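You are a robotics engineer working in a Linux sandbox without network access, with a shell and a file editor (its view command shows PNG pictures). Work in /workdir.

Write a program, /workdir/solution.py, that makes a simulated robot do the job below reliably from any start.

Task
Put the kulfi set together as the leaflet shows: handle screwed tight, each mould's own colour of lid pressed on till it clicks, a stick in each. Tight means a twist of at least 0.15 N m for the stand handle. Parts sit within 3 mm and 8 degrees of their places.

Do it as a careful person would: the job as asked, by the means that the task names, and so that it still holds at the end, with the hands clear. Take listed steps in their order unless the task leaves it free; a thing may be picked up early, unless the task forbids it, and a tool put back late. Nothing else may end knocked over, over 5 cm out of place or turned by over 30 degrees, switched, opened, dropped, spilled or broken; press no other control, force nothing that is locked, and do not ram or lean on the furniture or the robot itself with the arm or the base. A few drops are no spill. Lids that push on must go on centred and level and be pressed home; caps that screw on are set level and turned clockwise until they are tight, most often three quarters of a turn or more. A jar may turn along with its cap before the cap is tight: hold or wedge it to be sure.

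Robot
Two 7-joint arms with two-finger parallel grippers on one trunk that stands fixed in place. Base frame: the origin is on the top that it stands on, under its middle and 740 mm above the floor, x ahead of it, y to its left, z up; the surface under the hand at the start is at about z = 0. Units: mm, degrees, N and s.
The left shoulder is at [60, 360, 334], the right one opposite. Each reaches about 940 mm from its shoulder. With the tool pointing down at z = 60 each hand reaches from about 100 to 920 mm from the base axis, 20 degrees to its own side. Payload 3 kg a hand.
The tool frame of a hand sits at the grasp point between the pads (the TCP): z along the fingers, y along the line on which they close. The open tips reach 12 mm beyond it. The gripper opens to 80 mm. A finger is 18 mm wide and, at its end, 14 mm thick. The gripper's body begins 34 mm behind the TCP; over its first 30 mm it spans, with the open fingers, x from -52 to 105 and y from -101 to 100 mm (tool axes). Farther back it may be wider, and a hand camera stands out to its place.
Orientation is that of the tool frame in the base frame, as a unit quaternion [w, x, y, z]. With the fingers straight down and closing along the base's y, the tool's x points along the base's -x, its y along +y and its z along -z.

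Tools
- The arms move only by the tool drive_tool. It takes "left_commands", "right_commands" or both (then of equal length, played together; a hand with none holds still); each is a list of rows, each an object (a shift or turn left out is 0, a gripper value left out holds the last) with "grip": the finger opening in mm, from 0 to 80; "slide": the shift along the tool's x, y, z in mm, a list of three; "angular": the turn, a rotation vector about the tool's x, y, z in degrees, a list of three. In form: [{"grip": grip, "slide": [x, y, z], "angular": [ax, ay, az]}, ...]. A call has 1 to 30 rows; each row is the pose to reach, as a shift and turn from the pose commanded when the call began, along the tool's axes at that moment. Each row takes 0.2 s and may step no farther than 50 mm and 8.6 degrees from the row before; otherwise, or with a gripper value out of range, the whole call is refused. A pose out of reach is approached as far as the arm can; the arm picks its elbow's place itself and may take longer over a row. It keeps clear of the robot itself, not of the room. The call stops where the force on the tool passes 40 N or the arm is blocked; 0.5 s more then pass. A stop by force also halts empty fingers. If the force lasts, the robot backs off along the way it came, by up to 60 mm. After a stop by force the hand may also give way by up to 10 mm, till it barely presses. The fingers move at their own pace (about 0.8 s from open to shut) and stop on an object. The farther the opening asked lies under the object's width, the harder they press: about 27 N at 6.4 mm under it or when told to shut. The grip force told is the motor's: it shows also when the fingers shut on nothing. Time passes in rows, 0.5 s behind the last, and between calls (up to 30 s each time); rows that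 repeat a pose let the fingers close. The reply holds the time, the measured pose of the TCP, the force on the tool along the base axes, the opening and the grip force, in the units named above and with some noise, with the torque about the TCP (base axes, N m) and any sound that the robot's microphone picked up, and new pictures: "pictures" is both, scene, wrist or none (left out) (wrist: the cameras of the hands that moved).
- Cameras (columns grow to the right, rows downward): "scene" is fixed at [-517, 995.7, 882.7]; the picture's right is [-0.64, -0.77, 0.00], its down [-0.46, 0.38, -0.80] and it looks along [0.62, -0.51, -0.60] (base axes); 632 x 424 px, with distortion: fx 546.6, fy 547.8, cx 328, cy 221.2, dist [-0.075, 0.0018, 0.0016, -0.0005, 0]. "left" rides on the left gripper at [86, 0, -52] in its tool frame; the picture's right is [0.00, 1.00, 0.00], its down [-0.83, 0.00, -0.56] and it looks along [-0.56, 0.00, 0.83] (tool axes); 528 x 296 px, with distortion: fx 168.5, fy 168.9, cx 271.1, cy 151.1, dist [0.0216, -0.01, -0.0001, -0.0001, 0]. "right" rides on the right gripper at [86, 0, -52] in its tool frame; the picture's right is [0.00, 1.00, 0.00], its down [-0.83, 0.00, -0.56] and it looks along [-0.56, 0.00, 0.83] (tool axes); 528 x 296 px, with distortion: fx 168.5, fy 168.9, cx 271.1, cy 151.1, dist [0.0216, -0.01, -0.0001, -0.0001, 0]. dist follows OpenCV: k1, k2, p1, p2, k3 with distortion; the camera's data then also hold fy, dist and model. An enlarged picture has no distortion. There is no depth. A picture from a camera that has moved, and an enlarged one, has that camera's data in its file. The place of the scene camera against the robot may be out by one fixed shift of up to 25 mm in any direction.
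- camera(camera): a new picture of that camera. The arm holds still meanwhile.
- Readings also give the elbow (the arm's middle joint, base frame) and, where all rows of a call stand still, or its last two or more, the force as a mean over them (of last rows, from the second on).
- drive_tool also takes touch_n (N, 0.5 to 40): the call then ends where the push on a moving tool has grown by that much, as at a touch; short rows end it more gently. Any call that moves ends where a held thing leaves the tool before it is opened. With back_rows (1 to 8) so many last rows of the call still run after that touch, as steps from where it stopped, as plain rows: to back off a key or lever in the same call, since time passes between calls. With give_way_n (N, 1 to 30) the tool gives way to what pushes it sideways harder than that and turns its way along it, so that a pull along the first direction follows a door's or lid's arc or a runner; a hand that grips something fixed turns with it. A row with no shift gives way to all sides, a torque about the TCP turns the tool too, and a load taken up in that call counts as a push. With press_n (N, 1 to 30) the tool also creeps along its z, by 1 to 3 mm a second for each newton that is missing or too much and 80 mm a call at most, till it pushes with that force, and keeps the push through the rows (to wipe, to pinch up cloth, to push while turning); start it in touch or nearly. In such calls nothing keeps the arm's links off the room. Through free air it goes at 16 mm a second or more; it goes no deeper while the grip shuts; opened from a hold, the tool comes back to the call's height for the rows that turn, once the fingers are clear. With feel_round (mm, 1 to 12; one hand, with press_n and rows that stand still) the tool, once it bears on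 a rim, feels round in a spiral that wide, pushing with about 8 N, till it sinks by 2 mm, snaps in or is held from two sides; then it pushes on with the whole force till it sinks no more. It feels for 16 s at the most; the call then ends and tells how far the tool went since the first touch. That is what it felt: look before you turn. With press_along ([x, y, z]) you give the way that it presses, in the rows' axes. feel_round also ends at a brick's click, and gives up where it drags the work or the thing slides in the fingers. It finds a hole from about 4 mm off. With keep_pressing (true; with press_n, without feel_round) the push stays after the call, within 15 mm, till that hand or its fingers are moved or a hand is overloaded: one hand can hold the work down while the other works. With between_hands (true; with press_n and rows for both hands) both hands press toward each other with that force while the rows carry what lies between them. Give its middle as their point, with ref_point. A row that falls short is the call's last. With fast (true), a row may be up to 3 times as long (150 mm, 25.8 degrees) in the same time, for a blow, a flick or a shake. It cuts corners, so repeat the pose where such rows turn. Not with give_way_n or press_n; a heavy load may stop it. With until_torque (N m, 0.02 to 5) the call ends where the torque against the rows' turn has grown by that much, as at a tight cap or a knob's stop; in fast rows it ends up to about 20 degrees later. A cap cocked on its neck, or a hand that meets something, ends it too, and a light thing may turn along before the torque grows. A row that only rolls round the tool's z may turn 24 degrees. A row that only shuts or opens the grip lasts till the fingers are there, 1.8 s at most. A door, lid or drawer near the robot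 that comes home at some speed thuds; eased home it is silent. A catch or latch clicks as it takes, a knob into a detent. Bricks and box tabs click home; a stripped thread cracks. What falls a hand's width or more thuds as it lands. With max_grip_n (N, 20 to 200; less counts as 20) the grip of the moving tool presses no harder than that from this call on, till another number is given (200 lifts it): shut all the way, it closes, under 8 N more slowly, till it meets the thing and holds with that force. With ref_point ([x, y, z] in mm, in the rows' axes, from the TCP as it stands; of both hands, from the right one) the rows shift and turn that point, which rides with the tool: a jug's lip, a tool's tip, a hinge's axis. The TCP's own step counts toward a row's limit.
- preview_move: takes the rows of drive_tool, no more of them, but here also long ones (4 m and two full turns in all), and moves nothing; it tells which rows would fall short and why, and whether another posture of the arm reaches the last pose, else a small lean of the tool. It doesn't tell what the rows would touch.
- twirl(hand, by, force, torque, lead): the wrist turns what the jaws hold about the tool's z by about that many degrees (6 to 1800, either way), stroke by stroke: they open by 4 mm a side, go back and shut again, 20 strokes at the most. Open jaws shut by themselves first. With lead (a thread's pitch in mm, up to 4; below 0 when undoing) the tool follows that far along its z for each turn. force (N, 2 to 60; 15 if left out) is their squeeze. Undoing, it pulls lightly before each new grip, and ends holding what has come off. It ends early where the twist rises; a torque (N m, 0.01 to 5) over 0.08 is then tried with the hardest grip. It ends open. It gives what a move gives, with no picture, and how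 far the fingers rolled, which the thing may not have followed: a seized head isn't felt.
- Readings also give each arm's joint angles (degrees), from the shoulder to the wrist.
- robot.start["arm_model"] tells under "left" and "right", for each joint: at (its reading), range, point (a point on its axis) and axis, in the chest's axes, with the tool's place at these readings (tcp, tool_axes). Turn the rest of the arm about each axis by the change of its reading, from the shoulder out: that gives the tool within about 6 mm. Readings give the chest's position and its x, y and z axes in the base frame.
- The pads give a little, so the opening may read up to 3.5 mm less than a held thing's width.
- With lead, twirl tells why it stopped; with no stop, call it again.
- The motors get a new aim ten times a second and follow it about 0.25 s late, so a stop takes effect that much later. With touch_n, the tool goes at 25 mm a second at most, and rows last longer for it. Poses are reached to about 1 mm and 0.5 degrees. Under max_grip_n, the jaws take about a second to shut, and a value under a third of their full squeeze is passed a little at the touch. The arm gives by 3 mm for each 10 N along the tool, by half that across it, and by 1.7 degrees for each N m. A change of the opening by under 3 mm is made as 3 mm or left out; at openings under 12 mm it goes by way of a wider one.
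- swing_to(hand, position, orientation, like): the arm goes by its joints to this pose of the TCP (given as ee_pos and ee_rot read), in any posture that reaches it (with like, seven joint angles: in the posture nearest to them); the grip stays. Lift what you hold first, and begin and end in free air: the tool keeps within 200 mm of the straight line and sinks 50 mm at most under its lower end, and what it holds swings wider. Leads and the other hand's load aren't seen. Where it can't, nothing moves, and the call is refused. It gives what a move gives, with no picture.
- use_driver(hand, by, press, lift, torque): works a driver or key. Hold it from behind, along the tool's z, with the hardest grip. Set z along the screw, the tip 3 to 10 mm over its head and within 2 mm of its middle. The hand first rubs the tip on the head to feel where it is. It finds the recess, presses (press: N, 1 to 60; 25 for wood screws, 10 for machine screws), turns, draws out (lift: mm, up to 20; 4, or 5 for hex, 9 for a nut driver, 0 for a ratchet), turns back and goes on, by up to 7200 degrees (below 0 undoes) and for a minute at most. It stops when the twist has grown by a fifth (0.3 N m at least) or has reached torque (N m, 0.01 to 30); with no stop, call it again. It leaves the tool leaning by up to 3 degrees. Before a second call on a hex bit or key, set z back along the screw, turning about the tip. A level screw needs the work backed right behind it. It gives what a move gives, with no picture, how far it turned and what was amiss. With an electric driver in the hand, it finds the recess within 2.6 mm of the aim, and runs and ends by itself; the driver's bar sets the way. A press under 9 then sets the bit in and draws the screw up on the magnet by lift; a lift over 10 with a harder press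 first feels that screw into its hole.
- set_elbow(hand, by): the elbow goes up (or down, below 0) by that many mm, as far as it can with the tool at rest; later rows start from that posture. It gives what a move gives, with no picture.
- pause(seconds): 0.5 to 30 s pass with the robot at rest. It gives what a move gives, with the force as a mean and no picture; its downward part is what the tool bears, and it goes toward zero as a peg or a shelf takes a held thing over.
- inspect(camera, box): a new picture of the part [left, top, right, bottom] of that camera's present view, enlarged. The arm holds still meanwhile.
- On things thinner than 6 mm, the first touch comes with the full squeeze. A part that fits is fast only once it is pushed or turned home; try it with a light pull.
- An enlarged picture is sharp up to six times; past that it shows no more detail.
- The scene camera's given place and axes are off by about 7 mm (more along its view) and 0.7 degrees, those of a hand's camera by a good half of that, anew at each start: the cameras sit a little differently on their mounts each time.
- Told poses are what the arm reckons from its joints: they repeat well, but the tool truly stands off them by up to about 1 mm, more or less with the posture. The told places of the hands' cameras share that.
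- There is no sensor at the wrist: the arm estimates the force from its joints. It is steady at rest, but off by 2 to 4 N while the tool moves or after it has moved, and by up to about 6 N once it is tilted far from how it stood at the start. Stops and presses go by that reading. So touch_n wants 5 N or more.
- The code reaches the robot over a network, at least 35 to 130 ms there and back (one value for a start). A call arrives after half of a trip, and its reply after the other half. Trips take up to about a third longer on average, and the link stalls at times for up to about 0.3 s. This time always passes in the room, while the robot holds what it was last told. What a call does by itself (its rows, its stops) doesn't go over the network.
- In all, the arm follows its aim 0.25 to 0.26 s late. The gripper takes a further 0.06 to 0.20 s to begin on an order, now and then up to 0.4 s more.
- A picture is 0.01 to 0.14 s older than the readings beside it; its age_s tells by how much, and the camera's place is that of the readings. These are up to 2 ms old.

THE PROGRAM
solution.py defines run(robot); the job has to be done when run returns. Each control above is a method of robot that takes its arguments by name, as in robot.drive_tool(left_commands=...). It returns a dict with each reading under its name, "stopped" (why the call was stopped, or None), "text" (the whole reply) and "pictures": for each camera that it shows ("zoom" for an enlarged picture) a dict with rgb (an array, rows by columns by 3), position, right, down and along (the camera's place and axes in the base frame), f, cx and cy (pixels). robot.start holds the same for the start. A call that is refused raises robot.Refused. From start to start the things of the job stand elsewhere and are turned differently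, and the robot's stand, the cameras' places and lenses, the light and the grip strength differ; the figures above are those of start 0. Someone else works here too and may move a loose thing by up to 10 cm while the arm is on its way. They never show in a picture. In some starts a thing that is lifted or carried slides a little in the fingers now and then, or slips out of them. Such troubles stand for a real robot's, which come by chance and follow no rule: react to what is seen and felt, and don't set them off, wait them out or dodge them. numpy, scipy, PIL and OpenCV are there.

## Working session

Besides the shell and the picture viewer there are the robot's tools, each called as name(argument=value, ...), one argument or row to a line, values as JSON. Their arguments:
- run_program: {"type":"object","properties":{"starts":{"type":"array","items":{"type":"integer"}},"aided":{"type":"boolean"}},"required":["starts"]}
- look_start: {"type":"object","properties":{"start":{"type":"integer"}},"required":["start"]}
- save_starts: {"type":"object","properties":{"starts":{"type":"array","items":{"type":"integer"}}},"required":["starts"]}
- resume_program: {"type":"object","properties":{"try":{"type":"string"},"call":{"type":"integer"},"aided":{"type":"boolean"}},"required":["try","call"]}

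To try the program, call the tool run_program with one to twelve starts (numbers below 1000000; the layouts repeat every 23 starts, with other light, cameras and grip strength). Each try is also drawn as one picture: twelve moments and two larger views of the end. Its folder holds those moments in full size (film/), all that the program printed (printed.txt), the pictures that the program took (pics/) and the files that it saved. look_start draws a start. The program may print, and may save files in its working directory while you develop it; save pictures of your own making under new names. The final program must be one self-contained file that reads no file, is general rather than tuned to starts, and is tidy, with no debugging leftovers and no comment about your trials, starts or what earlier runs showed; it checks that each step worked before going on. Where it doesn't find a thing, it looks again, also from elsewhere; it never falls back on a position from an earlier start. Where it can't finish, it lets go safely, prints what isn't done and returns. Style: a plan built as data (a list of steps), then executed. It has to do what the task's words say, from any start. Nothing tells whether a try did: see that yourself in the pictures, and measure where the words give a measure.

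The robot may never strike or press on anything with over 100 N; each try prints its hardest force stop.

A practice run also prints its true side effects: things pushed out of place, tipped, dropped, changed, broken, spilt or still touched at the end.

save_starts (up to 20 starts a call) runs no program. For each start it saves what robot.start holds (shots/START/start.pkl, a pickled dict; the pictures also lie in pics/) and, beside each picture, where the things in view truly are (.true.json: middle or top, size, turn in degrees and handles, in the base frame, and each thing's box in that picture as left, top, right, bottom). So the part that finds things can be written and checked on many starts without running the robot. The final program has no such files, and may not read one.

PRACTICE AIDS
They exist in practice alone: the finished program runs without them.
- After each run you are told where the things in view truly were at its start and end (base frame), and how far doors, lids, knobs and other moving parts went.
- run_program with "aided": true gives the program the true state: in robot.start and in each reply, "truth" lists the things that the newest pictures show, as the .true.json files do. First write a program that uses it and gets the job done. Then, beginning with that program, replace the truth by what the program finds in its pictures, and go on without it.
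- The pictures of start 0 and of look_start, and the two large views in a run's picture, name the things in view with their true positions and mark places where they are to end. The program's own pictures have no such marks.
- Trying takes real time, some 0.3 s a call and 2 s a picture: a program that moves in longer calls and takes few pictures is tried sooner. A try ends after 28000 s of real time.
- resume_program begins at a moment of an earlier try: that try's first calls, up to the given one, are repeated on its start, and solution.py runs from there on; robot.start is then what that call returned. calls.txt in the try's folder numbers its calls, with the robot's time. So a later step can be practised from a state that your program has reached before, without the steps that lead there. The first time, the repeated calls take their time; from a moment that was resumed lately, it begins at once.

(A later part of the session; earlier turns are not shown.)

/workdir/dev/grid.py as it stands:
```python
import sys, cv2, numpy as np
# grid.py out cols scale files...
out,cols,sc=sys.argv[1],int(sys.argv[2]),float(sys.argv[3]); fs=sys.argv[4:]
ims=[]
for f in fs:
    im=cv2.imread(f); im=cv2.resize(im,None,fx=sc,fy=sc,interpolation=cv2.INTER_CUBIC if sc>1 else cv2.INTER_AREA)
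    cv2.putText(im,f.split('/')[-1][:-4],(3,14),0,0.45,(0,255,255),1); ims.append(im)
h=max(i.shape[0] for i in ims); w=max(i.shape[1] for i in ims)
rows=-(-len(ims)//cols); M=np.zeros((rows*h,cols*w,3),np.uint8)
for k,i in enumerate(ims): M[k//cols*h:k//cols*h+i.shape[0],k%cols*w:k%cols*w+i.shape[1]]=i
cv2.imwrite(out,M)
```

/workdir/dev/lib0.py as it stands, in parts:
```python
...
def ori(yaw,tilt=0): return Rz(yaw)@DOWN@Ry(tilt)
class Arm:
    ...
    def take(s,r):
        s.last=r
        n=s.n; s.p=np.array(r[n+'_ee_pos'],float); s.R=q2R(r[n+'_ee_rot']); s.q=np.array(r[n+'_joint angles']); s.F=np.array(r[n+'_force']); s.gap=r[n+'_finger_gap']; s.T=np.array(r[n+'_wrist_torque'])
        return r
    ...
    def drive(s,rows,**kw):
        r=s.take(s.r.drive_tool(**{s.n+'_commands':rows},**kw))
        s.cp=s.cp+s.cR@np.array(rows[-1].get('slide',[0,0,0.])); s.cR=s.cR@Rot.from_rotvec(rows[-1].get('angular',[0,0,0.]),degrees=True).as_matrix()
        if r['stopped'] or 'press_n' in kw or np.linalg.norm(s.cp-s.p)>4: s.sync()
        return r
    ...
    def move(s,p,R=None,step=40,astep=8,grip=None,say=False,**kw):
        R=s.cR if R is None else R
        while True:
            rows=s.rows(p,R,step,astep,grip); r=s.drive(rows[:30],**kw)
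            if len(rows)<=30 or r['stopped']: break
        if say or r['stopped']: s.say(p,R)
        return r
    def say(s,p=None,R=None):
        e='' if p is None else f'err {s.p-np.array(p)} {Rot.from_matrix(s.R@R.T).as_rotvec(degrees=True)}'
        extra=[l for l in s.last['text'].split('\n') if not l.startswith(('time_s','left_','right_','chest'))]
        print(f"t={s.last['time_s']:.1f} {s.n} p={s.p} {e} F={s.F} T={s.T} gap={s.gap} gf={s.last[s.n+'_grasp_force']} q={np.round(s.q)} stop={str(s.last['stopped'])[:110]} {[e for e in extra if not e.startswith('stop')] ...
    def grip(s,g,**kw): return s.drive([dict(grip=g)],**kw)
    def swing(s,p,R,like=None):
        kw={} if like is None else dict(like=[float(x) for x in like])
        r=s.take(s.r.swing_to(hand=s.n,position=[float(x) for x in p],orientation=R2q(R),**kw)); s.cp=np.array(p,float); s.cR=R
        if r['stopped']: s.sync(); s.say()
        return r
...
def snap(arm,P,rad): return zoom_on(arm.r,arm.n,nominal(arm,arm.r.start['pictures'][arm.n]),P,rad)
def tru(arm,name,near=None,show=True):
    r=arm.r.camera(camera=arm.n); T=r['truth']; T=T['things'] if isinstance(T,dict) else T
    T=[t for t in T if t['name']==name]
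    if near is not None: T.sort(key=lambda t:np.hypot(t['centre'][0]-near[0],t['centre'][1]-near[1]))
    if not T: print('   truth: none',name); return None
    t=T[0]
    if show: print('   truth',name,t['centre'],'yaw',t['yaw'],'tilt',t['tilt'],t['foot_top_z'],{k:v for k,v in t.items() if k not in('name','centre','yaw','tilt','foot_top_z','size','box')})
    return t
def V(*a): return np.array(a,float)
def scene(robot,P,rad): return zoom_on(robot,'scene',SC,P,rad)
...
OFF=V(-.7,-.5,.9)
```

resume_program(
  try="runs/011_start19",
  call=46,
  aided=true,
)

```text
start 19: the program ran to its end; ended at 115 s after 65 calls; force stops 0; side effects: kulfi handle is still touched; picture: runs/012_start19/film.png
truly, at the start (base frame, mm): kulfi stand base middle [229.0, 209.0, 37.0], turned -78.0 degrees; mould holder middle [456.0, 126.0, 11.0], turned -69.0 degrees; kulfi mould middle [275.0, 355.0, 43.0], turned -89.0 degrees; bamboo stick middle [110.0, -31.0, 67.0], turned -69.0 degrees; kulfi mould middle [385.0, 394.0, 43.0], turned -83.0 degrees; bamboo stick middle [123.0, -63.0, 67.0], turned -69.0 degrees; kulfi mould middle [156.0, 515.0, 43.0], turned -114.0 degrees; bamboo stick middle [135.0, -94.0, 67.0], turned -69.0 degrees; kulfi mould middle [429.0, 522.0, 43.0], turned -64.0 degrees; bamboo stick middle [148.0, -126.0, 67.0], turned -69.0 degrees; kulfi mould middle [292.0, 518.0, 43.0], turned -64.0 degrees; bamboo stick middle [160.0, -158.0, 67.0], turned -69.0 degrees; kulfi mould middle [308.0, 603.0, 43.0], turned -97.0 degrees; bamboo stick middle [172.0, -189.0, 67.0], turned -69.0 degrees; stand handle middle [201.0, 410.0, 44.0], turned -118.0 degrees; mould lid middle [194.0, 41.0, 10.0], turned -90.0 degrees
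truly, at the end (base frame, mm): kulfi stand base middle [390.0, 167.0, 37.0], turned -79.0 degrees; mould holder middle [390.0, 167.0, 55.0], turned -79.0 degrees; kulfi mould middle [275.0, 355.0, 43.0], turned -89.0 degrees; bamboo stick middle [110.0, -31.0, 67.0], turned -69.0 degrees; kulfi mould middle [385.0, 394.0, 43.0], turned -83.0 degrees; bamboo stick middle [123.0, -63.0, 67.0], turned -69.0 degrees; kulfi mould middle [156.0, 515.0, 43.0], turned -114.0 degrees; bamboo stick middle [135.0, -94.0, 67.0], turned -69.0 degrees; bamboo stick middle [148.0, -126.0, 67.0], turned -69.0 degrees; kulfi mould middle [292.0, 518.0, 43.0], turned -64.0 degrees; bamboo stick middle [160.0, -158.0, 67.0], turned -69.0 degrees; kulfi mould middle [308.0, 603.0, 43.0], turned -97.0 degrees; bamboo stick middle [172.0, -189.0, 67.0], turned -69.0 degrees; stand handle middle [390.0, 167.0, 112.0], turned -179.0 degrees; mould lid middle [194.0, 41.0, 10.0], turned -90.0 degrees; mould lid middle [304.0, -21.0, 10.0], turned -85.0 degrees
```

```bash
cd /workdir; dev/show 300 | sed 's/tilt 0//; s/ {}//; s/left p=//; s/stop=None \[\]//; s/   truth//' | awk '/^t=/{printf "\n%s",$0;next}{printf " | %s",$0}' | sed 's/stand handle/H/; s/kulfi stand base/B/'
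```

```text
t=53.4 [386.9 167.5 180.6]  F=[-1.7 -1.1  0.6] T=[ 0.19 -0.14 -0.13] gap=28.6 gf=37.8 q=[ 21. -13.  10. 159.   4.  34.  97.] 
t=55.5 [387.6 167.3 152.3] err [0.3 0.3 6.4] [-0.16  0.03  0.05] F=[0.  0.3 1.3] T=[-0.1  -0.04 -0.03] gap=28.6 gf=37.8 q=[ 20.  -8.  11. 160.   4.  28.  98.] stop=stopped in row 1 (left hand): the force on the tool changed by as much as was asked; the commanded pose now li []
t=55.5 [387.6 167.3 152.3]  F=[0.  0.3 1.3] T=[-0.1  -0.04 -0.03] gap=28.6 gf=37.8 q=[ 20.  -8.  11. 160.   4.  28.  98.] stop=stopped in row 1 (left hand): the force on the tool changed by as much as was asked; the commanded pose now li [] |  H [388.0, 168.0, 114.0] yaw -68.0  [70.0, 158.0]
t=59.9 [389.6 167.5 151.3]  F=[ 0.1  5.3 18.6] T=[ 0.23  0.2  -0.15] gap=28.6 gf=37.3 q=[  36.   -8.   -7.  160.   -2.   28. -108.]  |  H [390.0, 167.0, 113.0] yaw 83.0  [69.0, 157.0] |  B [390.0, 167.0, 37.0] yaw -78.0  [0.0, 74.0]
t=61.6 [389.4 167.8 151.2]  F=[ 0.  -0.9  1. ] T=[ 0.1   0.   -0.15] gap=40.6 gf=0.0 q=[  36.   -8.   -7.  160.   -2.   28. -108.] 
t=66.4 [385.1 166.9 147.4]  F=[-1.5 -0.4 -0.3] T=[ 0.12  0.1  -0.03] gap=28.6 gf=38.5 q=[ 16.  -8.  16. 160.   5.  27.  97.] 
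t=69.9 [388.4 166.  146.3]  F=[ 1.8  3.7 19.6] T=[ 0.21 -0.1  -0.04] gap=28.6 gf=37.2 q=[  32.   -7.   -1.  160.   -0.   27. -109.]  |  H [388.0, 165.0, 113.0] yaw -128.0  [69.0, 157.0] |  B [388.0, 165.0, 37.0] yaw -80.0  [0.0, 74.0]
t=71.6 [388.2 166.3 146.2]  F=[-0.6 -0.2  0.4] T=[ 0.05 -0.12 -0.08] gap=39.5 gf=0.0 q=[  32.   -7.   -1.  160.   -0.   27. -110.] 
t=76.2 [383.8 167.9 142.6]  F=[-1.3  0.9  0.6] T=[-0.11 -0.02 -0.13] gap=28.7 gf=39.9 q=[ 12.  -7.  20. 160.   5.  26.  97.] 
t=80.4 [384.2 166.4 141.8]  F=[-5.3  0.9 21.4] T=[ 0.14  0.13 -0.02] gap=28.7 gf=40.5 q=[  28.   -6.    3.  160.    1.   26. -110.]  |  H [385.0, 167.0, 112.0] yaw 21.0  [68.0, 156.0] |  B [385.0, 167.0, 37.0] yaw -80.0  [0.0, 74.0]
t=82.1 [384.  166.3 141.7]  F=[-0.3  0.1  1.5] T=[ 0.05 -0.09  0.04] gap=39.7 gf=0.1 q=[  28.   -6.    3.  160.    1.   26. -110.] 
t=86.7 [387.  168.3 138.5]  F=[-0.8  0.6  1.3] T=[-0.11 -0.11 -0.16] gap=28.7 gf=40.2 q=[ 10.  -6.  21. 160.   5.  25.  97.] 
t=91.0 [386.8 166.5 137.9]  F=[-1.7 -0.4  1.9] T=[-0.04 -0.06  0.04] gap=28.6 gf=40.5 q=[  24.   -5.    7.  160.    2.   26. -105.] stop=stopped in row 14 (left hand): the torque grew by the amount asked; the commanded pose is now the measured one [] |  H [388.0, 168.0, 112.0] yaw 177.0  [68.0, 156.0] |  B [388.0, 168.0, 37.0] yaw -79.0  [0.0, 74.0]
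t=92.7 [387.  166.4 137.8]  F=[-7.   2.9 18. ] T=[0.03 0.   0.  ] gap=28.6 gf=39.6 q=[  24.   -5.    7.  160.    2.   26. -105.] 
t=94.1 [387.1 166.3 137.8]  F=[-8.1  3.4 21.2] T=[0.05 0.04 0.04] gap=28.6 gf=40.3 q=[  24.   -5.    7.  160.    2.   26. -105.] 
t=95.5 [387.3 166.3 137.8]  F=[-7.8  3.7 20.7] T=[0.05 0.01 0.03] gap=28.6 gf=40.1 q=[  24.   -5.    7.  160.    2.   26. -105.] 
t=96.7 [387.3 166.3 137.7]  F=[-8.4  3.9 19.9] T=[ 0.13 -0.06  0.05] gap=28.6 gf=40.2 q=[  24.   -5.    7.  160.    1.   25. -107.]  |  H [389.0, 167.0, 112.0] yaw 175.0  [68.0, 156.0] |  B [389.0, 168.0, 37.0] yaw -79.0  [0.0, 74.0]
t=98.1 [387.4 166.3 137.6]  F=[-7.7  4.5 23.3] T=[0.18 0.18 0.03] gap=28.6 gf=40.0 q=[  24.   -5.    7.  160.    1.   25. -108.]  |  H [389.0, 167.0, 112.0] yaw 173.0  [68.0, 156.0] |  B [389.0, 167.0, 37.0] yaw -79.0  [0.0, 74.0]
t=99.6 [387.5 166.3 137.6]  F=[-4.3  3.  19.6] T=[ 0.17 -0.08  0.06] gap=28.6 gf=40.6 q=[  24.   -5.    7.  160.    1.   25. -111.]  |  H [389.0, 167.0, 112.0] yaw 171.0  [68.0, 156.0] |  B [389.0, 167.0, 37.0] yaw -79.0  [0.0, 74.0]
t=101.0 [387.5 166.3 137.6]  F=[-4.5  2.5 19.1] T=[ 0.15 -0.1   0.05] gap=28.6 gf=40.2 q=[  24.   -5.    7.  160.    1.   25. -112.]  |  H [389.0, 167.0, 112.0] yaw 169.0  [68.0, 156.0] |  B [389.0, 167.0, 37.0] yaw -79.0  [0.0, 74.0]
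t=102.5 [387.5 166.3 137.6]  F=[-4.2  2.4 19.4] T=[0.16 0.12 0.03] gap=28.6 gf=40.1 q=[  24.   -5.    7.  160.    1.   25. -115.]  |  H [389.0, 167.0, 112.0] yaw 167.0  [68.0, 156.0] |  B [389.0, 167.0, 37.0] yaw -79.0  [0.0, 74.0]
t=103.9 [387.5 166.3 137.6]  F=[-4.7  2.7 19.4] T=[0.   0.   0.04] gap=28.6 gf=39.5 q=[  24.   -5.    7.  160.    1.   25. -116.]  |  H [390.0, 167.0, 112.0] yaw 165.0  [68.0, 156.0] |  B [390.0, 167.0, 37.0] yaw -79.0  [0.0, 74.0]
t=105.4 [387.6 166.2 137.5]  F=[-5.8  3.4 22. ] T=[0.02 0.02 0.01] gap=28.6 gf=40.4 q=[  24.   -5.    7.  160.    1.   25. -115.]  |  H [390.0, 167.0, 112.0] yaw 167.0  [68.0, 156.0]
t=106.7 [387.7 166.1 137.5]  F=[-4.5  2.5 19.1] T=[ 0.02  0.03 -0.02] gap=28.6 gf=39.5 q=[  24.   -5.    7.  160.    1.   25. -113.]  |  H [390.0, 167.0, 112.0] yaw 169.0  [68.0, 156.0]
t=108.0 [387.9 165.9 137.4]  F=[-5.5  3.4 21.6] T=[ 0.04  0.   -0.03] gap=28.6 gf=39.7 q=[  24.   -5.    7.  160.    1.   25. -111.]  |  H [390.0, 167.0, 112.0] yaw 171.0  [68.0, 156.0]
t=109.4 [387.9 165.8 137.4]  F=[-4.5  2.6 19.4] T=[0.03 0.01 0.01] gap=28.6 gf=40.4 q=[  24.   -5.    7.  160.    1.   25. -109.]  |  H [390.0, 167.0, 112.0] yaw 173.0  [68.0, 156.0]
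t=110.7 [388.  165.7 137.4]  F=[-4.   2.  19.1] T=[0.08 0.03 0.04] gap=28.7 gf=39.8 q=[  24.   -5.    7.  160.    1.   25. -107.]  |  H [390.0, 167.0, 112.0] yaw 175.0  [68.0, 156.0]
t=112.0 [388.1 165.7 137.4]  F=[-6.6 -1.  20.9] T=[ 0.2   0.18 -0.02] gap=28.7 gf=40.3 q=[  24.   -5.    8.  160.    1.   25. -105.]  |  H [390.0, 167.0, 112.0] yaw 177.0  [68.0, 156.0]
t=113.4 [388.3 165.6 137.4]  F=[-5.7  2.6 21.3] T=[ 0.03  0.1  -0.02] gap=28.7 gf=40.3 q=[  23.   -5.    8.  160.    1.   25. -103.]  |  H [390.0, 167.0, 112.0] yaw 179.0  [68.0, 156.0]
t=114.7 [388.3 165.6 137.4]  F=[-4.5 -1.3 20.1] T=[-0.03  0.05 -0.05] gap=28.7 gf=39.7 q=[  23.   -5.    8.  160.    1.   25. -101.]  |  H [390.0, 167.0, 112.0] yaw -179.0  [68.0, 156.0] | 111 114.8 s camera | /workdir/runs/012_start19
```

```bash
cd /workdir; cat > dev/e8.py <<'E'
def run(robot):
    L=Arm(robot,'left'); b=V(389.5,167,0)+OFF
    def raw(rows,**kw):
        L.take(robot.drive_tool(left_commands=rows,**kw)); L.say()
    raw([dict()]*3); raw([dict(grip=44)]); raw([dict()]*3); raw([dict(slide=[0,0,-4])]); raw([dict(angular=[0,0,-20])])
    for k in range(6):
        L.swing(b+V(0,0,145),ori(70),like=[30,0,0,155,0,25,100]); L.grip(0); L.say()
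        L.drive([dict(angular=[0,0,12*i]) for i in range(1,19)],press_n=25,until_torque=.45); L.say(); st=L.last['stopped']; tru(L,'stand handle'); tru(L,'kulfi stand base')
        if st: break
        L.grip(44)
    for k in range(1):
        L.drive([dict()]*4,press_n=25); L.say()
    for k in range(5):
        L.drive([dict(angular=[0,0,1]),dict(angular=[0,0,2]),dict(angular=[0,0,2])],press_n=25); L.say(); tru(L,'stand handle'); tru(L,'kulfi stand base')
        if abs(L.T[2])>.7: break
    for k in range(9):
        L.drive([dict(angular=[0,0,-1]),dict(angular=[0,0,-2]),dict(angular=[0,0,-2])],press_n=25); L.say(); tru(L,'stand handle'); tru(L,'kulfi stand base')
E
cat dev/lib0.py dev/e8.py > solution.py; cat > dev/show2 <<'E'
#!/bin/bash
/workdir/dev/show 300 | sed -E 's/tilt 0 //; s/ \{\}//; s/left p=//; s/stop=None \[\]//; s/   truth//; s/ +/ /g; s/\.0([],])/\1/g; s/ q=\[[^]]*\]//; s/\(left hand\)//; s/; the comm.*//' | awk '/^t=/{printf "\n%s",$0;next}{printf " | %s",$0}' | sed 's/stand handle/H/; s/kulfi stand base/B/'
E
chmod +x dev/show2
```

```text
(no output)
```

resume_program(
  try="runs/012_start19",
  call=111,
  aided=true,
)

```text
start 19: the program ran to its end; ended at 181 s after 65 calls; force stops 0; side effects: kulfi handle is still touched; picture: runs/013_start19/film.png
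truly, at the start (base frame, mm): kulfi stand base middle [229.0, 209.0, 37.0], turned -78.0 degrees; mould holder middle [456.0, 126.0, 11.0], turned -69.0 degrees; kulfi mould middle [275.0, 355.0, 43.0], turned -89.0 degrees; bamboo stick middle [110.0, -31.0, 67.0], turned -69.0 degrees; kulfi mould middle [385.0, 394.0, 43.0], turned -83.0 degrees; bamboo stick middle [123.0, -63.0, 67.0], turned -69.0 degrees; kulfi mould middle [156.0, 515.0, 43.0], turned -114.0 degrees; bamboo stick middle [135.0, -94.0, 67.0], turned -69.0 degrees; kulfi mould middle [429.0, 522.0, 43.0], turned -64.0 degrees; bamboo stick middle [148.0, -126.0, 67.0], turned -69.0 degrees; kulfi mould middle [292.0, 518.0, 43.0], turned -64.0 degrees; bamboo stick middle [160.0, -158.0, 67.0], turned -69.0 degrees; kulfi mould middle [308.0, 603.0, 43.0], turned -97.0 degrees; bamboo stick middle [172.0, -189.0, 67.0], turned -69.0 degrees; stand handle middle [201.0, 410.0, 44.0], turned -118.0 degrees; mould lid middle [194.0, 41.0, 10.0], turned -90.0 degrees
truly, at the end (base frame, mm): kulfi stand base middle [392.0, 165.0, 37.0], turned -80.0 degrees; mould holder middle [392.0, 165.0, 55.0], turned -80.0 degrees; kulfi mould middle [275.0, 355.0, 43.0], turned -89.0 degrees; bamboo stick middle [110.0, -31.0, 67.0], turned -69.0 degrees; kulfi mould middle [385.0, 394.0, 43.0], turned -83.0 degrees; bamboo stick middle [123.0, -63.0, 67.0], turned -69.0 degrees; kulfi mould middle [156.0, 515.0, 43.0], turned -114.0 degrees; bamboo stick middle [135.0, -94.0, 67.0], turned -69.0 degrees; bamboo stick middle [148.0, -126.0, 67.0], turned -69.0 degrees; kulfi mould middle [292.0, 518.0, 43.0], turned -64.0 degrees; bamboo stick middle [160.0, -158.0, 67.0], turned -69.0 degrees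; kulfi mould middle [308.0, 603.0, 43.0], turned -97.0 degrees; bamboo stick middle [172.0, -189.0, 67.0], turned -69.0 degrees; stand handle middle [392.0, 165.0, 110.0], turned -74.0 degrees; mould lid middle [194.0, 41.0, 10.0], turned -90.0 degrees; mould lid middle [304.0, -21.0, 10.0], turned -85.0 degrees
```

```bash
cd /workdir; dev/show2
```

```text
t=115.2 [388. 166.8 141.7] F=[-3.3 -2.8 19. ] T=[ 0.36 0.23 -0.11] gap=28.6 gf=39.9 
t=116.8 [388. 167. 141.6] F=[-1.3 -0.4 -0.2] T=[ 0.14 -0.06 -0.05] gap=43.6 gf=0.0 
t=118.0 [388. 167. 141.6] F=[-1.3 -0.4 -0.3] T=[ 0.14 -0.05 -0.06] gap=43.6 gf=0.0 
t=118.8 [387.1 168. 137.5] F=[ 0.3 -1.1 1. ] T=[0.22 0.02 0.03] gap=43.6 gf=0.1 
t=119.7 [386.7 168.5 137.7] F=[0.7 0.4 0.6] T=[ 0.1 0.05 -0.09] gap=43.6 gf=0.1 
t=126.2 [388.7 166.8 146.1] F=[-0.8 0. 0.7] T=[ 0.12 -0.04 -0.04] gap=28.8 gf=38.1 
t=130.4 [393.1 165.3 145.3] F=[ 5. 2.2 24.9] T=[ 0.14 0.21 -0.13] gap=28.8 gf=38.5  |  H [392, 164, 111] yaw -37.0 [67, 155] |  B [392, 164, 37] yaw -82.0 [0, 74]
t=139.9 [388.6 166.5 145.9] F=[-0.7 0.6 0.1] T=[ 0.04 -0.06 -0.22] gap=28.7 gf=38.0 
t=145.7 [389.2 165.1 145.1] F=[-7.1 1. 23.9] T=[ 0.26 0.07 -0.13] gap=28.8 gf=38.0  |  H [391, 166, 110] yaw 106.0 [66, 154] |  B [391, 166, 37] yaw -82.0 [0, 74]
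t=154.6 [388.7 166.5 145.9] F=[-0.3 -0.4 -0.4] T=[ 0.12 0.11 -0.14] gap=28.7 gf=40.4 
t=158.8 [389.5 165.7 145.4] F=[-2.1 -0.1 3.6] T=[0.12 0.33 0.01] gap=28.7 gf=40.2 stop=stopped in row 17 : the torque grew by the amount asked |  H [390, 166, 110] yaw -87.0 [66, 154] |  B [390, 166, 37] yaw -79.0 [0, 74]
t=160.5 [389.9 165.4 145.4] F=[-7.7 5.3 23.5] T=[ 0.22 0.27 -0.07] gap=28.7 gf=40.6 
t=161.7 [391.4 164.7 145.2] F=[-3.8 3.3 23.2] T=[0.06 0.35 0.26] gap=28.7 gf=40.8  |  H [392, 165, 110] yaw -89.0 [66, 154] |  B [392, 165, 37] yaw -80.0 [0, 74]
t=163.2 [391.5 164.7 145.1] F=[-4.8 3.4 22.7] T=[-0.08 0.06 0.27] gap=28.7 gf=40.6  |  H [392, 165, 110] yaw -90.0 [66, 154] |  B [392, 165, 37] yaw -80.0 [0, 74]
t=164.6 [391.5 164.6 144.8] F=[-5.1 2.3 24.8] T=[0.12 0.13 0.25] gap=28.7 gf=40.2  |  H [392, 165, 110] yaw -90.0 [66, 154] |  B [392, 165, 37] yaw -80.0 [0, 74]
t=166.1 [391.6 164.5 144.7] F=[-4.2 2.1 22.8] T=[0.09 0.06 0.26] gap=28.6 gf=39.5  |  H [392, 165, 110] yaw -91.0 [66, 154] |  B [392, 165, 37] yaw -80.0 [0, 74]
t=167.5 [391.6 164.5 144.4] F=[-4. 2.5 23.1] T=[0.06 0.07 0.22] gap=28.7 gf=39.7  |  H [392, 165, 110] yaw -91.0 [66, 154] |  B [392, 165, 37] yaw -80.0 [0, 74]
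t=168.9 [391.6 164.5 144.4] F=[-4.7 0.7 23.5] T=[ 0.03 0.01 -0.55] gap=28.7 gf=39.7  |  H [392, 165, 110] yaw -91.0 [66, 154] |  B [392, 165, 37] yaw -80.0 [0, 74]
t=170.4 [391.7 164.4 144.3] F=[-4.5 4. 25.7] T=[ 0.01 0. -0.41] gap=28.7 gf=40.0  |  H [392, 165, 110] yaw -89.0 [66, 154] |  B [392, 165, 37] yaw -80.0 [0, 74]
t=171.8 [391.8 164.4 144.3] F=[-4.4 0.6 23.4] T=[ 0.05 0.04 -0.43] gap=28.7 gf=40.0  |  H [392, 165, 110] yaw -87.0 [66, 154] |  B [392, 165, 37] yaw -80.0 [0, 74]
t=173.3 [391.9 164.4 144.3] F=[-5.7 0.7 25.8] T=[ 0.03 -0.07 -0.38] gap=28.7 gf=40.2  |  H [392, 165, 110] yaw -85.0 [66, 154] |  B [392, 165, 37] yaw -80.0 [0, 74]
t=174.7 [391.9 164.4 144.3] F=[-4.5 4.2 26.1] T=[-0.07 -0.15 -0.23] gap=28.7 gf=40.0  |  H [392, 165, 110] yaw -82.0 [66, 154] |  B [392, 165, 37] yaw -80.0 [0, 74]
t=176.2 [392. 164.4 144.3] F=[-2. -0.5 24.7] T=[ 0.03 -0.1 -0.18] gap=28.7 gf=40.3  |  H [392, 165, 110] yaw -80.0 [66, 154] |  B [392, 165, 37] yaw -80.0 [0, 74]
t=177.6 [392. 164.4 144.3] F=[-1.7 0.2 24.9] T=[-0.04 -0.05 -0.14] gap=28.7 gf=39.8  |  H [392, 165, 110] yaw -78.0 [66, 154] |  B [392, 165, 37] yaw -80.0 [0, 74]
t=179.1 [392. 164.4 144.3] F=[-2.2 0.3 23.7] T=[ 0.02 -0.11 -0.18] gap=28.7 gf=39.8  |  H [392, 165, 110] yaw -77.0 [66, 154] |  B [392, 165, 37] yaw -80.0 [0, 74]
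t=180.5 [392.1 164.4 144.3] F=[-2.6 2.7 27.2] T=[ 0.1 -0.14 -0.18] gap=28.7 gf=40.5  |  H [392, 165, 110] yaw -74.0 [66, 154] |  B [392, 165, 37] yaw -80.0 [0, 74] | 176 180.7 s camera | /workdir/runs/013_start19
```

```bash
cd /workdir; cat > dev/e9.py <<'E'
def run(robot):
    L=Arm(robot,'left'); b=V(392,165,0)+OFF
    L.grip(50); L.swing(b+V(0,0,230),ori(-20),like=[30,0,0,155,0,25,20])
    seat=b+56*V(np.cos(np.radians(-20)),np.sin(np.radians(-20)),0)
    m=V(385,394,0)+OFF
    L.move(m+V(0,0,230),ori(20),grip=52); L.move(m+V(0,0,130)); t=tru(L,'kulfi mould',m); m=V(*t['centre'][:2],0)+OFF
    L.move(m+V(0,0,85),say=True); L.grip(0,max_grip_n=20); L.say(); L.move(m+V(0,0,270)); tru(L,'kulfi mould',m)
    L.move(seat+V(0,0,270)); L.move(seat+V(0,0,145),say=True); tru(L,'kulfi mould',seat); snap(L,L.p+V(0,0,-30),70)
    L.move(seat+V(0,0,110)); L.move(seat+V(0,0,84),touch_n=6,say=True); tru(L,'kulfi mould',seat); scene(robot,seat+V(0,0,80),90)
    L.grip(46); L.move(seat+V(0,0,230)); tru(L,'kulfi mould',seat)
    l=V(304,-21,0)+OFF
    L.move(l+V(0,0,230),ori(-10),grip=26); L.move(l+V(0,0,60)); t=tru(L,'mould lid',l); l=V(*t['centre'][:2],0)+OFF
    L.move(l+V(0,0,34)); L.move(l+V(0,0,20),touch_n=6,say=True); L.move(L.cp+V(0,0,.7)); L.grip(0,max_grip_n=30); L.say(); L.move(l+V(0,0,230)); tru(L,'mould lid',l); snap(L,L.p+V(0,0,-15),35)
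    L.move(seat+V(0,0,230),ori(20)); L.move(seat+V(0,0,130),say=True); tru(L,'mould lid',seat); snap(L,L.p+V(0,0,-25),40)
    L.move(seat+V(0,0,100),touch_n=6,say=True); tru(L,'mould lid',seat); scene(robot,seat+V(0,0,100),60)
    for f in (8,14,20,26,30):
        L.drive([dict()]*4,press_n=f); L.say(); tru(L,'mould lid',seat)
    L.grip(22); L.swing(seat+V(0,0,140),ori(20),like=L.q); snap(L,seat+V(0,0,95),35); L.move(seat+V(0,0,230)); tru(L,'mould lid',seat)
    s=V(135,-94,0)+OFF
    L.move(s+V(0,0,230),ori(-69),grip=24); L.move(s+V(0,0,170)); t=tru(L,'bamboo stick',s); s=V(*t['centre'][:2],0)+OFF
    L.move(s+V(0,0,120)+ori(-69)@V(2,0,0),say=True); L.grip(0,max_grip_n=20); L.say(); tru(L,'bamboo stick',s); L.move(s+V(0,0,290),say=True); tru(L,'bamboo stick',s); snap(L,L.p+V(0,0,-50),70)
    L.move(seat+V(0,0,290),ori(20)); L.move(seat+V(0,0,225),say=True); tru(L,'bamboo stick',seat); snap(L,seat+V(0,0,105),25)
    L.move(seat+V(0,0,115),touch_n=6,say=True); tru(L,'bamboo stick',seat); scene(robot,seat+V(0,0,110),70); L.grip(20); L.move(L.cp+V(0,0,60)); tru(L,'bamboo stick',seat); scene(robot,seat+V(0,0,90),90)
E
cat dev/lib0.py dev/e9.py > solution.py
```

```text
(no output)
```

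resume_program(
  try="runs/013_start19",
  call=176,
  aided=true,
)

```text
start 19: the program ran to its end; ended at 253 s after 72 calls; force stops 1, the hardest at 40 N; side effects: none; picture: runs/014_start19/film.png
truly, at the start (base frame, mm): kulfi stand base middle [229.0, 209.0, 37.0], turned -78.0 degrees; mould holder middle [456.0, 126.0, 11.0], turned -69.0 degrees; kulfi mould middle [275.0, 355.0, 43.0], turned -89.0 degrees; bamboo stick middle [110.0, -31.0, 67.0], turned -69.0 degrees; kulfi mould middle [385.0, 394.0, 43.0], turned -83.0 degrees; bamboo stick middle [123.0, -63.0, 67.0], turned -69.0 degrees; kulfi mould middle [156.0, 515.0, 43.0], turned -114.0 degrees; bamboo stick middle [135.0, -94.0, 67.0], turned -69.0 degrees; kulfi mould middle [429.0, 522.0, 43.0], turned -64.0 degrees; bamboo stick middle [148.0, -126.0, 67.0], turned -69.0 degrees; kulfi mould middle [292.0, 518.0, 43.0], turned -64.0 degrees; bamboo stick middle [160.0, -158.0, 67.0], turned -69.0 degrees; kulfi mould middle [308.0, 603.0, 43.0], turned -97.0 degrees; bamboo stick middle [172.0, -189.0, 67.0], turned -69.0 degrees; stand handle middle [201.0, 410.0, 44.0], turned -118.0 degrees; mould lid middle [194.0, 41.0, 10.0], turned -90.0 degrees
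truly, at the end (base frame, mm): kulfi stand base middle [393.0, 164.0, 37.0], turned -80.0 degrees; mould holder middle [393.0, 165.0, 55.0], turned -80.0 degrees; kulfi mould middle [275.0, 355.0, 43.0], turned -89.0 degrees; bamboo stick middle [110.0, -31.0, 67.0], turned -69.0 degrees; kulfi mould middle [446.0, 144.0, 49.0], turned -82.0 degrees; bamboo stick middle [123.0, -63.0, 67.0], turned -69.0 degrees; kulfi mould middle [156.0, 515.0, 43.0], turned -114.0 degrees; bamboo stick middle [445.0, 145.0, 73.0], turned 20.0 degrees; kulfi mould middle [429.0, 522.0, 43.0], turned -64.0 degrees; bamboo stick middle [148.0, -126.0, 67.0], turned -69.0 degrees; kulfi mould middle [292.0, 518.0, 43.0], turned -64.0 degrees; bamboo stick middle [160.0, -158.0, 67.0], turned -69.0 degrees; kulfi mould middle [308.0, 603.0, 43.0], turned -97.0 degrees; bamboo stick middle [172.0, -189.0, 67.0], turned -69.0 degrees; stand handle middle [393.0, 164.0, 110.0], turned -74.0 degrees; mould lid middle [194.0, 41.0, 10.0], turned -90.0 degrees
```

```bash
cd /workdir; dev/show2; d=$(dev/last); python3 dev/grid.py v/a.png 4 0.78 $(ls $d/pics/*zoom.png | tail -10)
```

```text
 |  kulfi mould [385, 394, 43] yaw -83.0 [0, 85]
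t=189.6 [384.3 393.8 86.4] err [0. 0.3 0.5] [-0.11 -0.02 -0.08] F=[-0.7 0. 0.5] T=[ 0.11 -0.14 -0.02] gap=52.7 gf=0.1 
t=191.4 [384. 393.8 86. ] F=[-0.7 -0.4 0.8] T=[ 0.15 -0.12 -0.01] gap=36.6 gf=16.2  |  kulfi mould [384, 394, 227] yaw -83.0 [185, 270]
t=197.4 [444.2 145.6 146.1] err [0.28 0.25 0.2 ] [ 0. 0. -0.08] F=[-0.4 0.8 1.4] T=[-0.06 -0.09 -0.09] gap=36.6 gf=16.7  |  kulfi mould [445, 146, 103] yaw -83.0 [60, 145]
t=200.2 [444.4 146.3 91.6] err [0.48 0.95 6.7 ] [ 0. 0. -0.08] F=[-0.7 0.3 1.6] T=[ 0. -0.13 -0.16] gap=36.5 gf=16.5 stop=stopped in row 1 : the force on the tool changed by as much as was asked |  kulfi mould [445, 146, 49] yaw -84.0 [6, 91] |  kulfi mould [445, 146, 49] yaw -84.0 [6, 91] |  mould lid [304, -21, 10] yaw -85.0 [0, 19]
t=209.5 [303.6 -23. 24.9] err [ 0.3 -1.5 4. ] [ 0.11 -0.01 0.13] F=[-1. -0.4 0.7] T=[ 0.04 -0.15 -0.09] gap=25.8 gf=0.0 stop=stopped in row 1 : the force on the tool passed its limit at 40 N (the readings are from after the []
t=211.7 [303.2 -22.9 26. ] F=[-0.8 -0.3 0.6] T=[-0.03 -0.11 -0.12] gap=12.7 gf=29.7  |  mould lid [303, -21, 214] yaw -85.0 [204, 224]
t=216.9 [443.6 145. 130.3] err [-0.32 -0.35 -0.6 ] [ 0.04 -0.23 0.15] F=[-0.9 -0.5 0.6] T=[-0.13 -0.18 -0.11] gap=12.8 gf=25.4  |  mould lid [194, 41, 10] yaw -90.0 [0, 19]
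t=219.1 [444. 145.5 108.3] err [0.08 0.15 7.4 ] [ 0.04 -0.23 0.15] F=[ 0.1 -0.2 1.8] T=[-0.01 0.01 -0.04] gap=12.7 gf=25.0 stop=stopped in row 1 : the force on the tool changed by as much as was asked |  mould lid [194, 41, 10] yaw -90.0 [0, 19]
t=220.7 [444.1 145.4 108.1] F=[0.2 0.1 7.3] T=[-0.02 0.06 -0.07] gap=12.7 gf=25.0  |  mould lid [194, 41, 10] yaw -90.0 [0, 19]
t=222.3 [445.2 144.4 107.8] F=[-1.1 0.6 12.3] T=[-0.02 0.06 -0.05] gap=12.7 gf=24.6  |  mould lid [194, 41, 10] yaw -90.0 [0, 19]
t=223.8 [445.3 144.4 106.1] F=[-2.6 1.9 20.5] T=[-0.11 0.05 -0.05] gap=12.7 gf=25.0 stop=None ['heard: snap'] |  mould lid [194, 41, 10] yaw -90.0 [0, 19]
t=225.3 [445.2 144.1 105.9] F=[-3.3 2.6 25.3] T=[-0.08 0.09 -0.03] gap=12.6 gf=24.3  |  mould lid [194, 41, 10] yaw -90.0 [0, 19]
t=226.8 [445.8 144.2 105.8] F=[-3.2 1.3 22.5] T=[-0.13 0.12 -0.05] gap=12.6 gf=24.8  |  mould lid [194, 41, 10] yaw -90.0 [0, 19] |  mould lid [194, 41, 10] yaw -90.0 [0, 19] |  bamboo stick [135, -94, 67] yaw -69.0 [4, 129]
t=236.6 [133.7 -93.3 120.8] err [ 0.12 -0.67 -0.1 ] [ 0.09 -0.06 0.1 ] F=[-0.4 -0.2 1.3] T=[ 0.05 0.01 -0.25] gap=22.6 gf=0.0 
t=238.9 [133.9 -93.1 120.7] F=[-0.4 -0.4 1. ] T=[ 0.07 0.03 -0.26] gap=5.5 gf=19.6  |  bamboo stick [135, -95, 67] yaw -69.0 [4, 129]
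t=240.7 [134.1 -93.9 290.7] err [-0.2 0.6 -0.2] [0.06 0.09 0.1 ] F=[-1.4 -0.4 -0.1] T=[ 0.11 -0.09 -0.17] gap=5.5 gf=19.2  |  bamboo stick [135, -95, 236] yaw -68.0 [174, 299]
t=245.7 [443.2 145.1 226.5] err [-0.72 -0.25 0.6 ] [ 0. 0. -0.08] F=[ 0.3 -0.8 0.8] T=[ 0.16 0.04 -0.02] gap=5.5 gf=19.2  |  bamboo stick [445, 145, 172] yaw 20.0 [110, 235]
t=250.9 [443.8 144.5 126.6] err [-0.12 -0.85 10.7 ] [ 0.11 0.02 -0.08] F=[-1. 0.6 2.5] T=[-0.03 -0.05 0.02] gap=5.5 gf=20.0 stop=stopped in row 3 : the force on the tool changed by as much as was asked |  bamboo stick [445, 145, 72] yaw 20.0 [10, 135] |  bamboo stick [445, 145, 73] yaw 20.0 tilt 1 [10, 135] | 248 253.4 s inspect | /workdir/runs/014_start19
```

View /workdir/v/a.png

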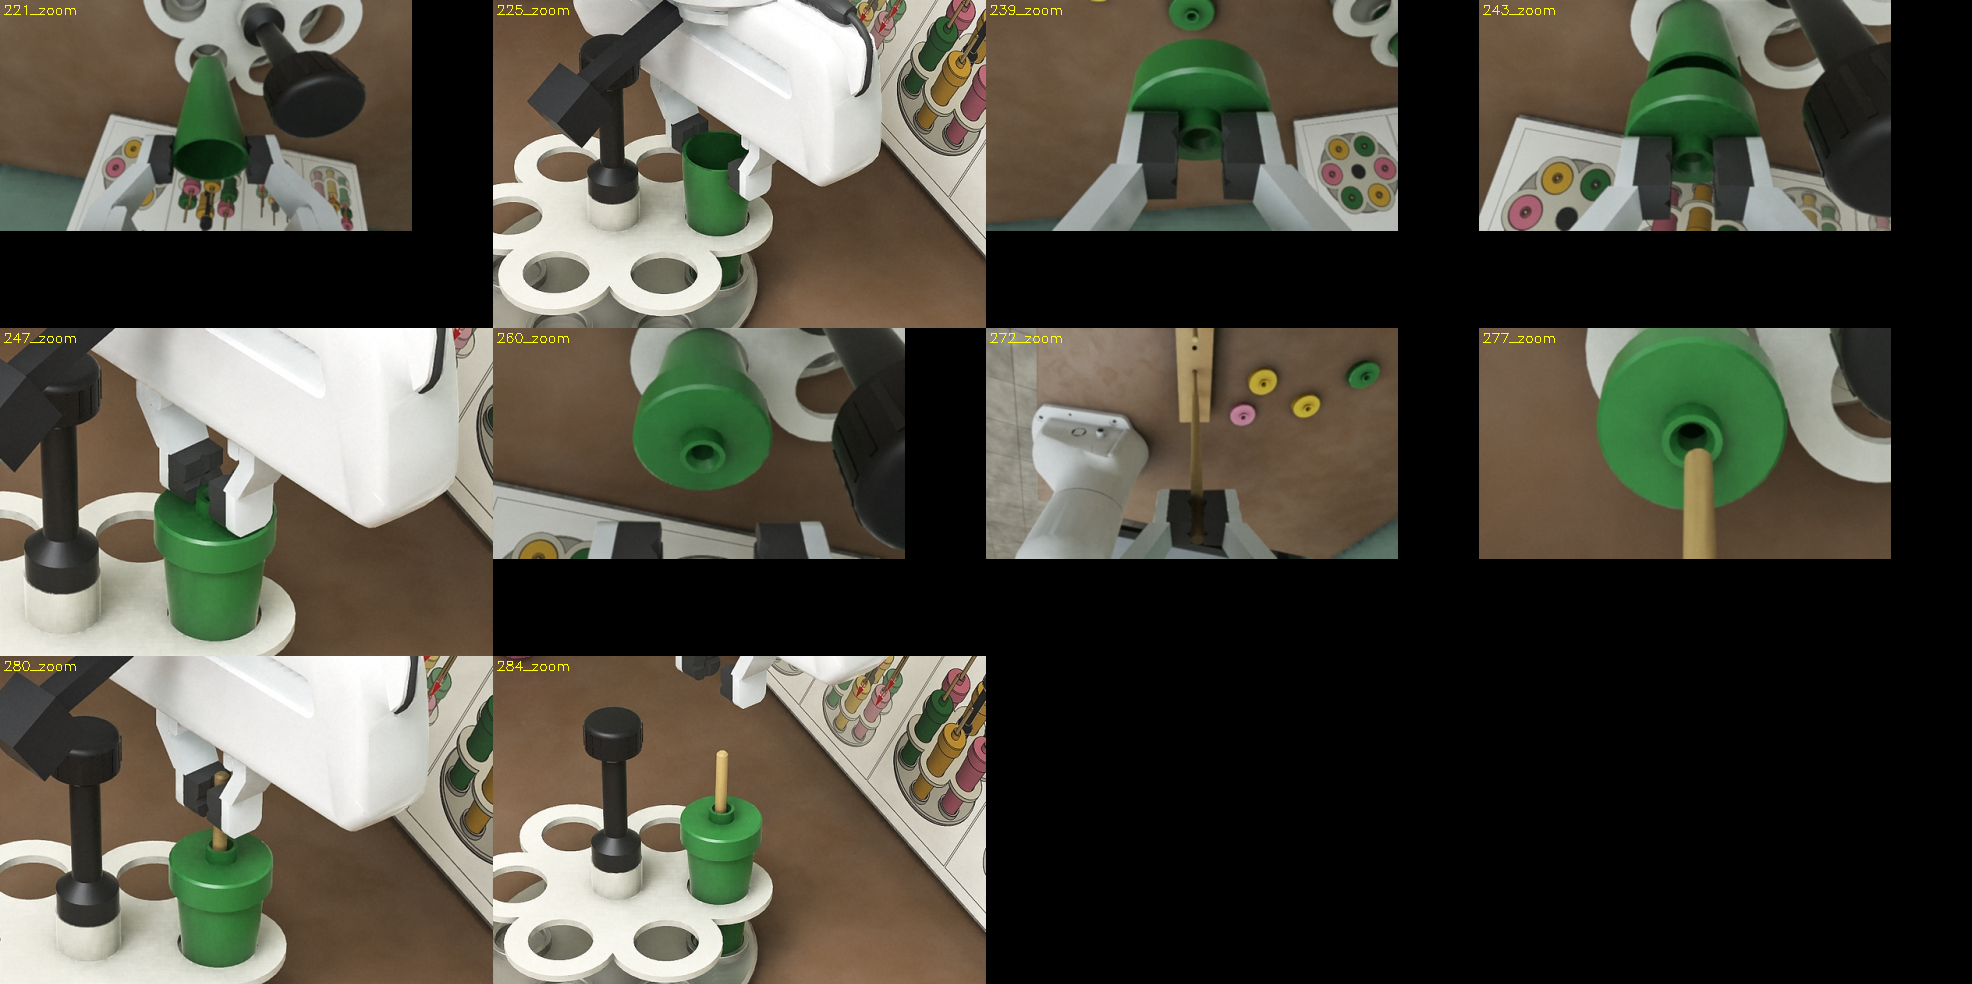

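```bash
cd /workdir; cat > dev/e10.py <<'E'
def run(robot):
    L=Arm(robot,'left'); Rr=Arm(robot,'right')
    S=V(60,-360,0); d=Rr.p-S; az=np.arctan2(d[1],d[0])
    Rr.move(Rr.p+V(0,0,430-Rr.p[2]),say=True)
    Rr.move(S+V(250*np.cos(.35),250*np.sin(.35),700),say=True)
    D=[]
    L.move([L.p[0],L.p[1],320])
    for az,r,rel,tilt in ((55,380,0,30),(25,400,0,15),(-10,380,0,30),(-40,400,0,15),(-62,340,0,35),(-62,340,-70,20)):
        p=V(60+r*np.cos(np.radians(az)),360+r*np.sin(np.radians(az)),320); R=ori(az+rel,tilt)
        L.move(p,R,say=True); x=robot.camera(camera='left'); D.append((x['pictures']['left'],L.p,L.R,L.q,x['truth']))
    x=robot.camera(camera='scene'); D.append((x['pictures']['scene'],L.p,L.R,L.q,x['truth']))
    pickle.dump(D,open('views.pkl','wb'))
E
cat dev/lib0.py dev/e10.py > solution.py
```

```text
(no output)
```

run_program(
  starts=[2,14],
  aided=true,
)

```text
start 2: the program ran to its end; ended at 19 s after 16 calls; force stops 0; side effects: none; picture: runs/015_start2/film.png
truly, at the start (base frame, mm): kulfi stand base middle [288.0, 269.0, 37.0], turned -131.0 degrees; mould holder middle [426.0, 115.0, 11.0], turned -128.0 degrees; kulfi mould middle [481.0, 323.0, 43.0], turned -101.0 degrees; bamboo stick middle [36.0, 169.0, 67.0], turned -167.0 degrees; kulfi mould middle [415.0, 455.0, 43.0], turned -158.0 degrees; bamboo stick middle [3.0, 162.0, 67.0], turned -167.0 degrees; kulfi mould middle [518.0, 468.0, 43.0], turned -151.0 degrees; bamboo stick middle [-30.0, 154.0, 67.0], turned -167.0 degrees; kulfi mould middle [611.0, 420.0, 43.0], turned -143.0 degrees; bamboo stick middle [-63.0, 146.0, 67.0], turned -167.0 degrees; kulfi mould middle [551.0, 386.0, 43.0], turned -159.0 degrees; bamboo stick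 middle [-96.0, 139.0, 67.0], turned -167.0 degrees; kulfi mould middle [670.0, 355.0, 43.0], turned -162.0 degrees; bamboo stick middle [-130.0, 131.0, 67.0], turned -167.0 degrees; stand handle middle [459.0, 514.0, 44.0], turned -102.0 degrees; mould lid middle [185.0, 176.0, 10.0], turned -135.0 degrees
truly, at the end (base frame, mm): kulfi stand base middle [288.0, 269.0, 37.0], turned -131.0 degrees; mould holder middle [426.0, 115.0, 11.0], turned -128.0 degrees; kulfi mould middle [481.0, 323.0, 43.0], turned -101.0 degrees; bamboo stick middle [36.0, 169.0, 67.0], turned -167.0 degrees; kulfi mould middle [415.0, 455.0, 43.0], turned -158.0 degrees; bamboo stick middle [3.0, 162.0, 67.0], turned -167.0 degrees; kulfi mould middle [518.0, 468.0, 43.0], turned -151.0 degrees; bamboo stick middle [-30.0, 154.0, 67.0], turned -167.0 degrees; kulfi mould middle [611.0, 420.0, 43.0], turned -143.0 degrees; bamboo stick middle [-63.0, 146.0, 67.0], turned -167.0 degrees; kulfi mould middle [551.0, 386.0, 43.0], turned -159.0 degrees; bamboo stick middle [-96.0, 139.0, 67.0], turned -167.0 degrees; kulfi mould middle [670.0, 355.0, 43.0], turned -162.0 degrees; bamboo stick middle [-130.0, 131.0, 67.0], turned -167.0 degrees; stand handle middle [459.0, 514.0, 44.0], turned -102.0 degrees; mould lid middle [185.0, 176.0, 10.0], turned -135.0 degrees

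start 14: the program ran to its end; ended at 19 s after 16 calls; force stops 0; side effects: none; picture: runs/015_start14/film.png
truly, at the start (base frame, mm): kulfi stand base middle [251.0, 143.0, 37.0], turned -80.0 degrees; mould holder middle [460.0, 160.0, 11.0], turned -78.0 degrees; kulfi mould middle [284.0, 378.0, 43.0], turned -117.0 degrees; bamboo stick middle [108.0, -53.0, 67.0], turned -93.0 degrees; kulfi mould middle [408.0, 347.0, 43.0], turned -53.0 degrees; bamboo stick middle [107.0, -87.0, 67.0], turned -93.0 degrees; kulfi mould middle [402.0, 467.0, 43.0], turned -99.0 degrees; bamboo stick middle [105.0, -121.0, 67.0], turned -93.0 degrees; kulfi mould middle [304.0, 453.0, 43.0], turned -63.0 degrees; bamboo stick middle [103.0, -155.0, 67.0], turned -93.0 degrees; kulfi mould middle [164.0, 436.0, 43.0], turned -126.0 degrees; bamboo stick middle [101.0, -189.0, 67.0], turned -93.0 degrees; kulfi mould middle [485.0, 506.0, 43.0], turned -68.0 degrees; bamboo stick middle [99.0, -223.0, 67.0], turned -93.0 degrees; stand handle middle [181.0, 340.0, 44.0], turned -103.0 degrees; mould lid middle [329.0, -1.0, 10.0], turned -73.0 degrees
truly, at the end (base frame, mm): kulfi stand base middle [251.0, 143.0, 37.0], turned -80.0 degrees; mould holder middle [460.0, 160.0, 11.0], turned -78.0 degrees; kulfi mould middle [284.0, 378.0, 43.0], turned -117.0 degrees; bamboo stick middle [108.0, -53.0, 67.0], turned -93.0 degrees; kulfi mould middle [408.0, 347.0, 43.0], turned -53.0 degrees; bamboo stick middle [107.0, -87.0, 67.0], turned -93.0 degrees; kulfi mould middle [402.0, 467.0, 43.0], turned -99.0 degrees; bamboo stick middle [105.0, -121.0, 67.0], turned -93.0 degrees; kulfi mould middle [304.0, 453.0, 43.0], turned -63.0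 degrees; bamboo stick middle [103.0, -155.0, 67.0], turned -93.0 degrees; kulfi mould middle [164.0, 436.0, 43.0], turned -126.0 degrees; bamboo stick middle [101.0, -189.0, 67.0], turned -93.0 degrees; kulfi mould middle [485.0, 506.0, 43.0], turned -68.0 degrees; bamboo stick middle [99.0, -223.0, 67.0], turned -93.0 degrees; stand handle middle [181.0, 340.0, 44.0], turned -103.0 degrees; mould lid middle [329.0, -1.0, 10.0], turned -73.0 degrees
```

```bash
cd /workdir; dev/show 200; ls -d runs/* | tail -2; python3 dev/grid.py v/a.png 4 0.9 $(for d in $(ls -d runs/* | tail -2); do ls $d/pics/*.png | tail -7; done)
```

```text
t=1.2 right p=[549.6 104.3 429.9] err [-0.3 -0.7 -0.1] [0. 0. 0.] F=[-0.6 -0.8 -0.1] T=[ 0.14 -0.36 -0.17] gap=80.0 gf=0.0 q=[39. 22.  5. 74. -2. 84. 44.] stop=None ["right joints allow a turn about t
t=5.3 right p=[ 294.5 -273.6  699.9] err [-0.34  0.68 -0.1 ] [0. 0. 0.] F=[ 0.3 -0.2 -0.7] T=[ 0.09 -0.15 -0.01] gap=80.0 gf=0.0 q=[ 32. -37.  -5.  95.  -4. 122.  26.] stop=None ["right joints allow a
t=8.5 left p=[277.9 671.1 319.9] err [-0.06 -0.18 -0.1 ] [-0.23 -0.16  0.11] F=[-1.1 -0.1  1.2] T=[ 0.07 -0.15  0.18] gap=80.0 gf=0.1 q=[-44.  -9. -11. 128.  -1.  91.   1.] stop=None []
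t=10.5 left p=[423.1 528.9 320. ] err [ 0.58 -0.15  0.  ] [-0.04 -0.18  0.06] F=[-0.1 -0.8  0.3] T=[ 0.06 -0.04  0.03] gap=80.0 gf=0.1 q=[-29. -16.   4. 135.   1.  75.  -1.] stop=None []
t=12.5 left p=[434.  293.6 320.1] err [-0.23 -0.41  0.1 ] [-0.06 -0.08  0.03] F=[-0.3 -0.6 -0.4] T=[-0.07 -0.01 -0.05] gap=80.0 gf=0.0 q=[-11. -10.  20. 128.   2.  91.  -2.] stop=None []
t=14.4 left p=[366.5 102.3 320.2] err [ 0.08 -0.58  0.2 ] [ 0.16 -0.01 -0.03] F=[ 0.2 -1.  -0.8] T=[-0.03  0.1  -0.07] gap=80.0 gf=0.0 q=[  3. -19.  35. 135.  10.  76.  -9.] stop=None []
t=15.9 left p=[220.1  59.  320.6] err [ 0.48 -0.8   0.6 ] [ 0.14 -0.16 -0.18] F=[ 1.5 -3.1 -1.1] T=[ 0.33  0.33 -0.2 ] gap=80.0 gf=0.0 q=[ 12. -18.  46. 132.   8.  96. -10.] stop=None []
t=18.4 left p=[220.2  59.2 320.1] err [ 0.58 -0.6   0.1 ] [-0.08 -0.2  -0.22] F=[-0.9 -0.6 -1. ] T=[ 0.03 -0.12 -0.01] gap=80.0 gf=0.0 q=[ 34. -38.  34. 151.   1.  68. -71.] stop=None []
16 18.6 s camera
/workdir/runs/015_start2
runs/015_start14
runs/015_start2
```

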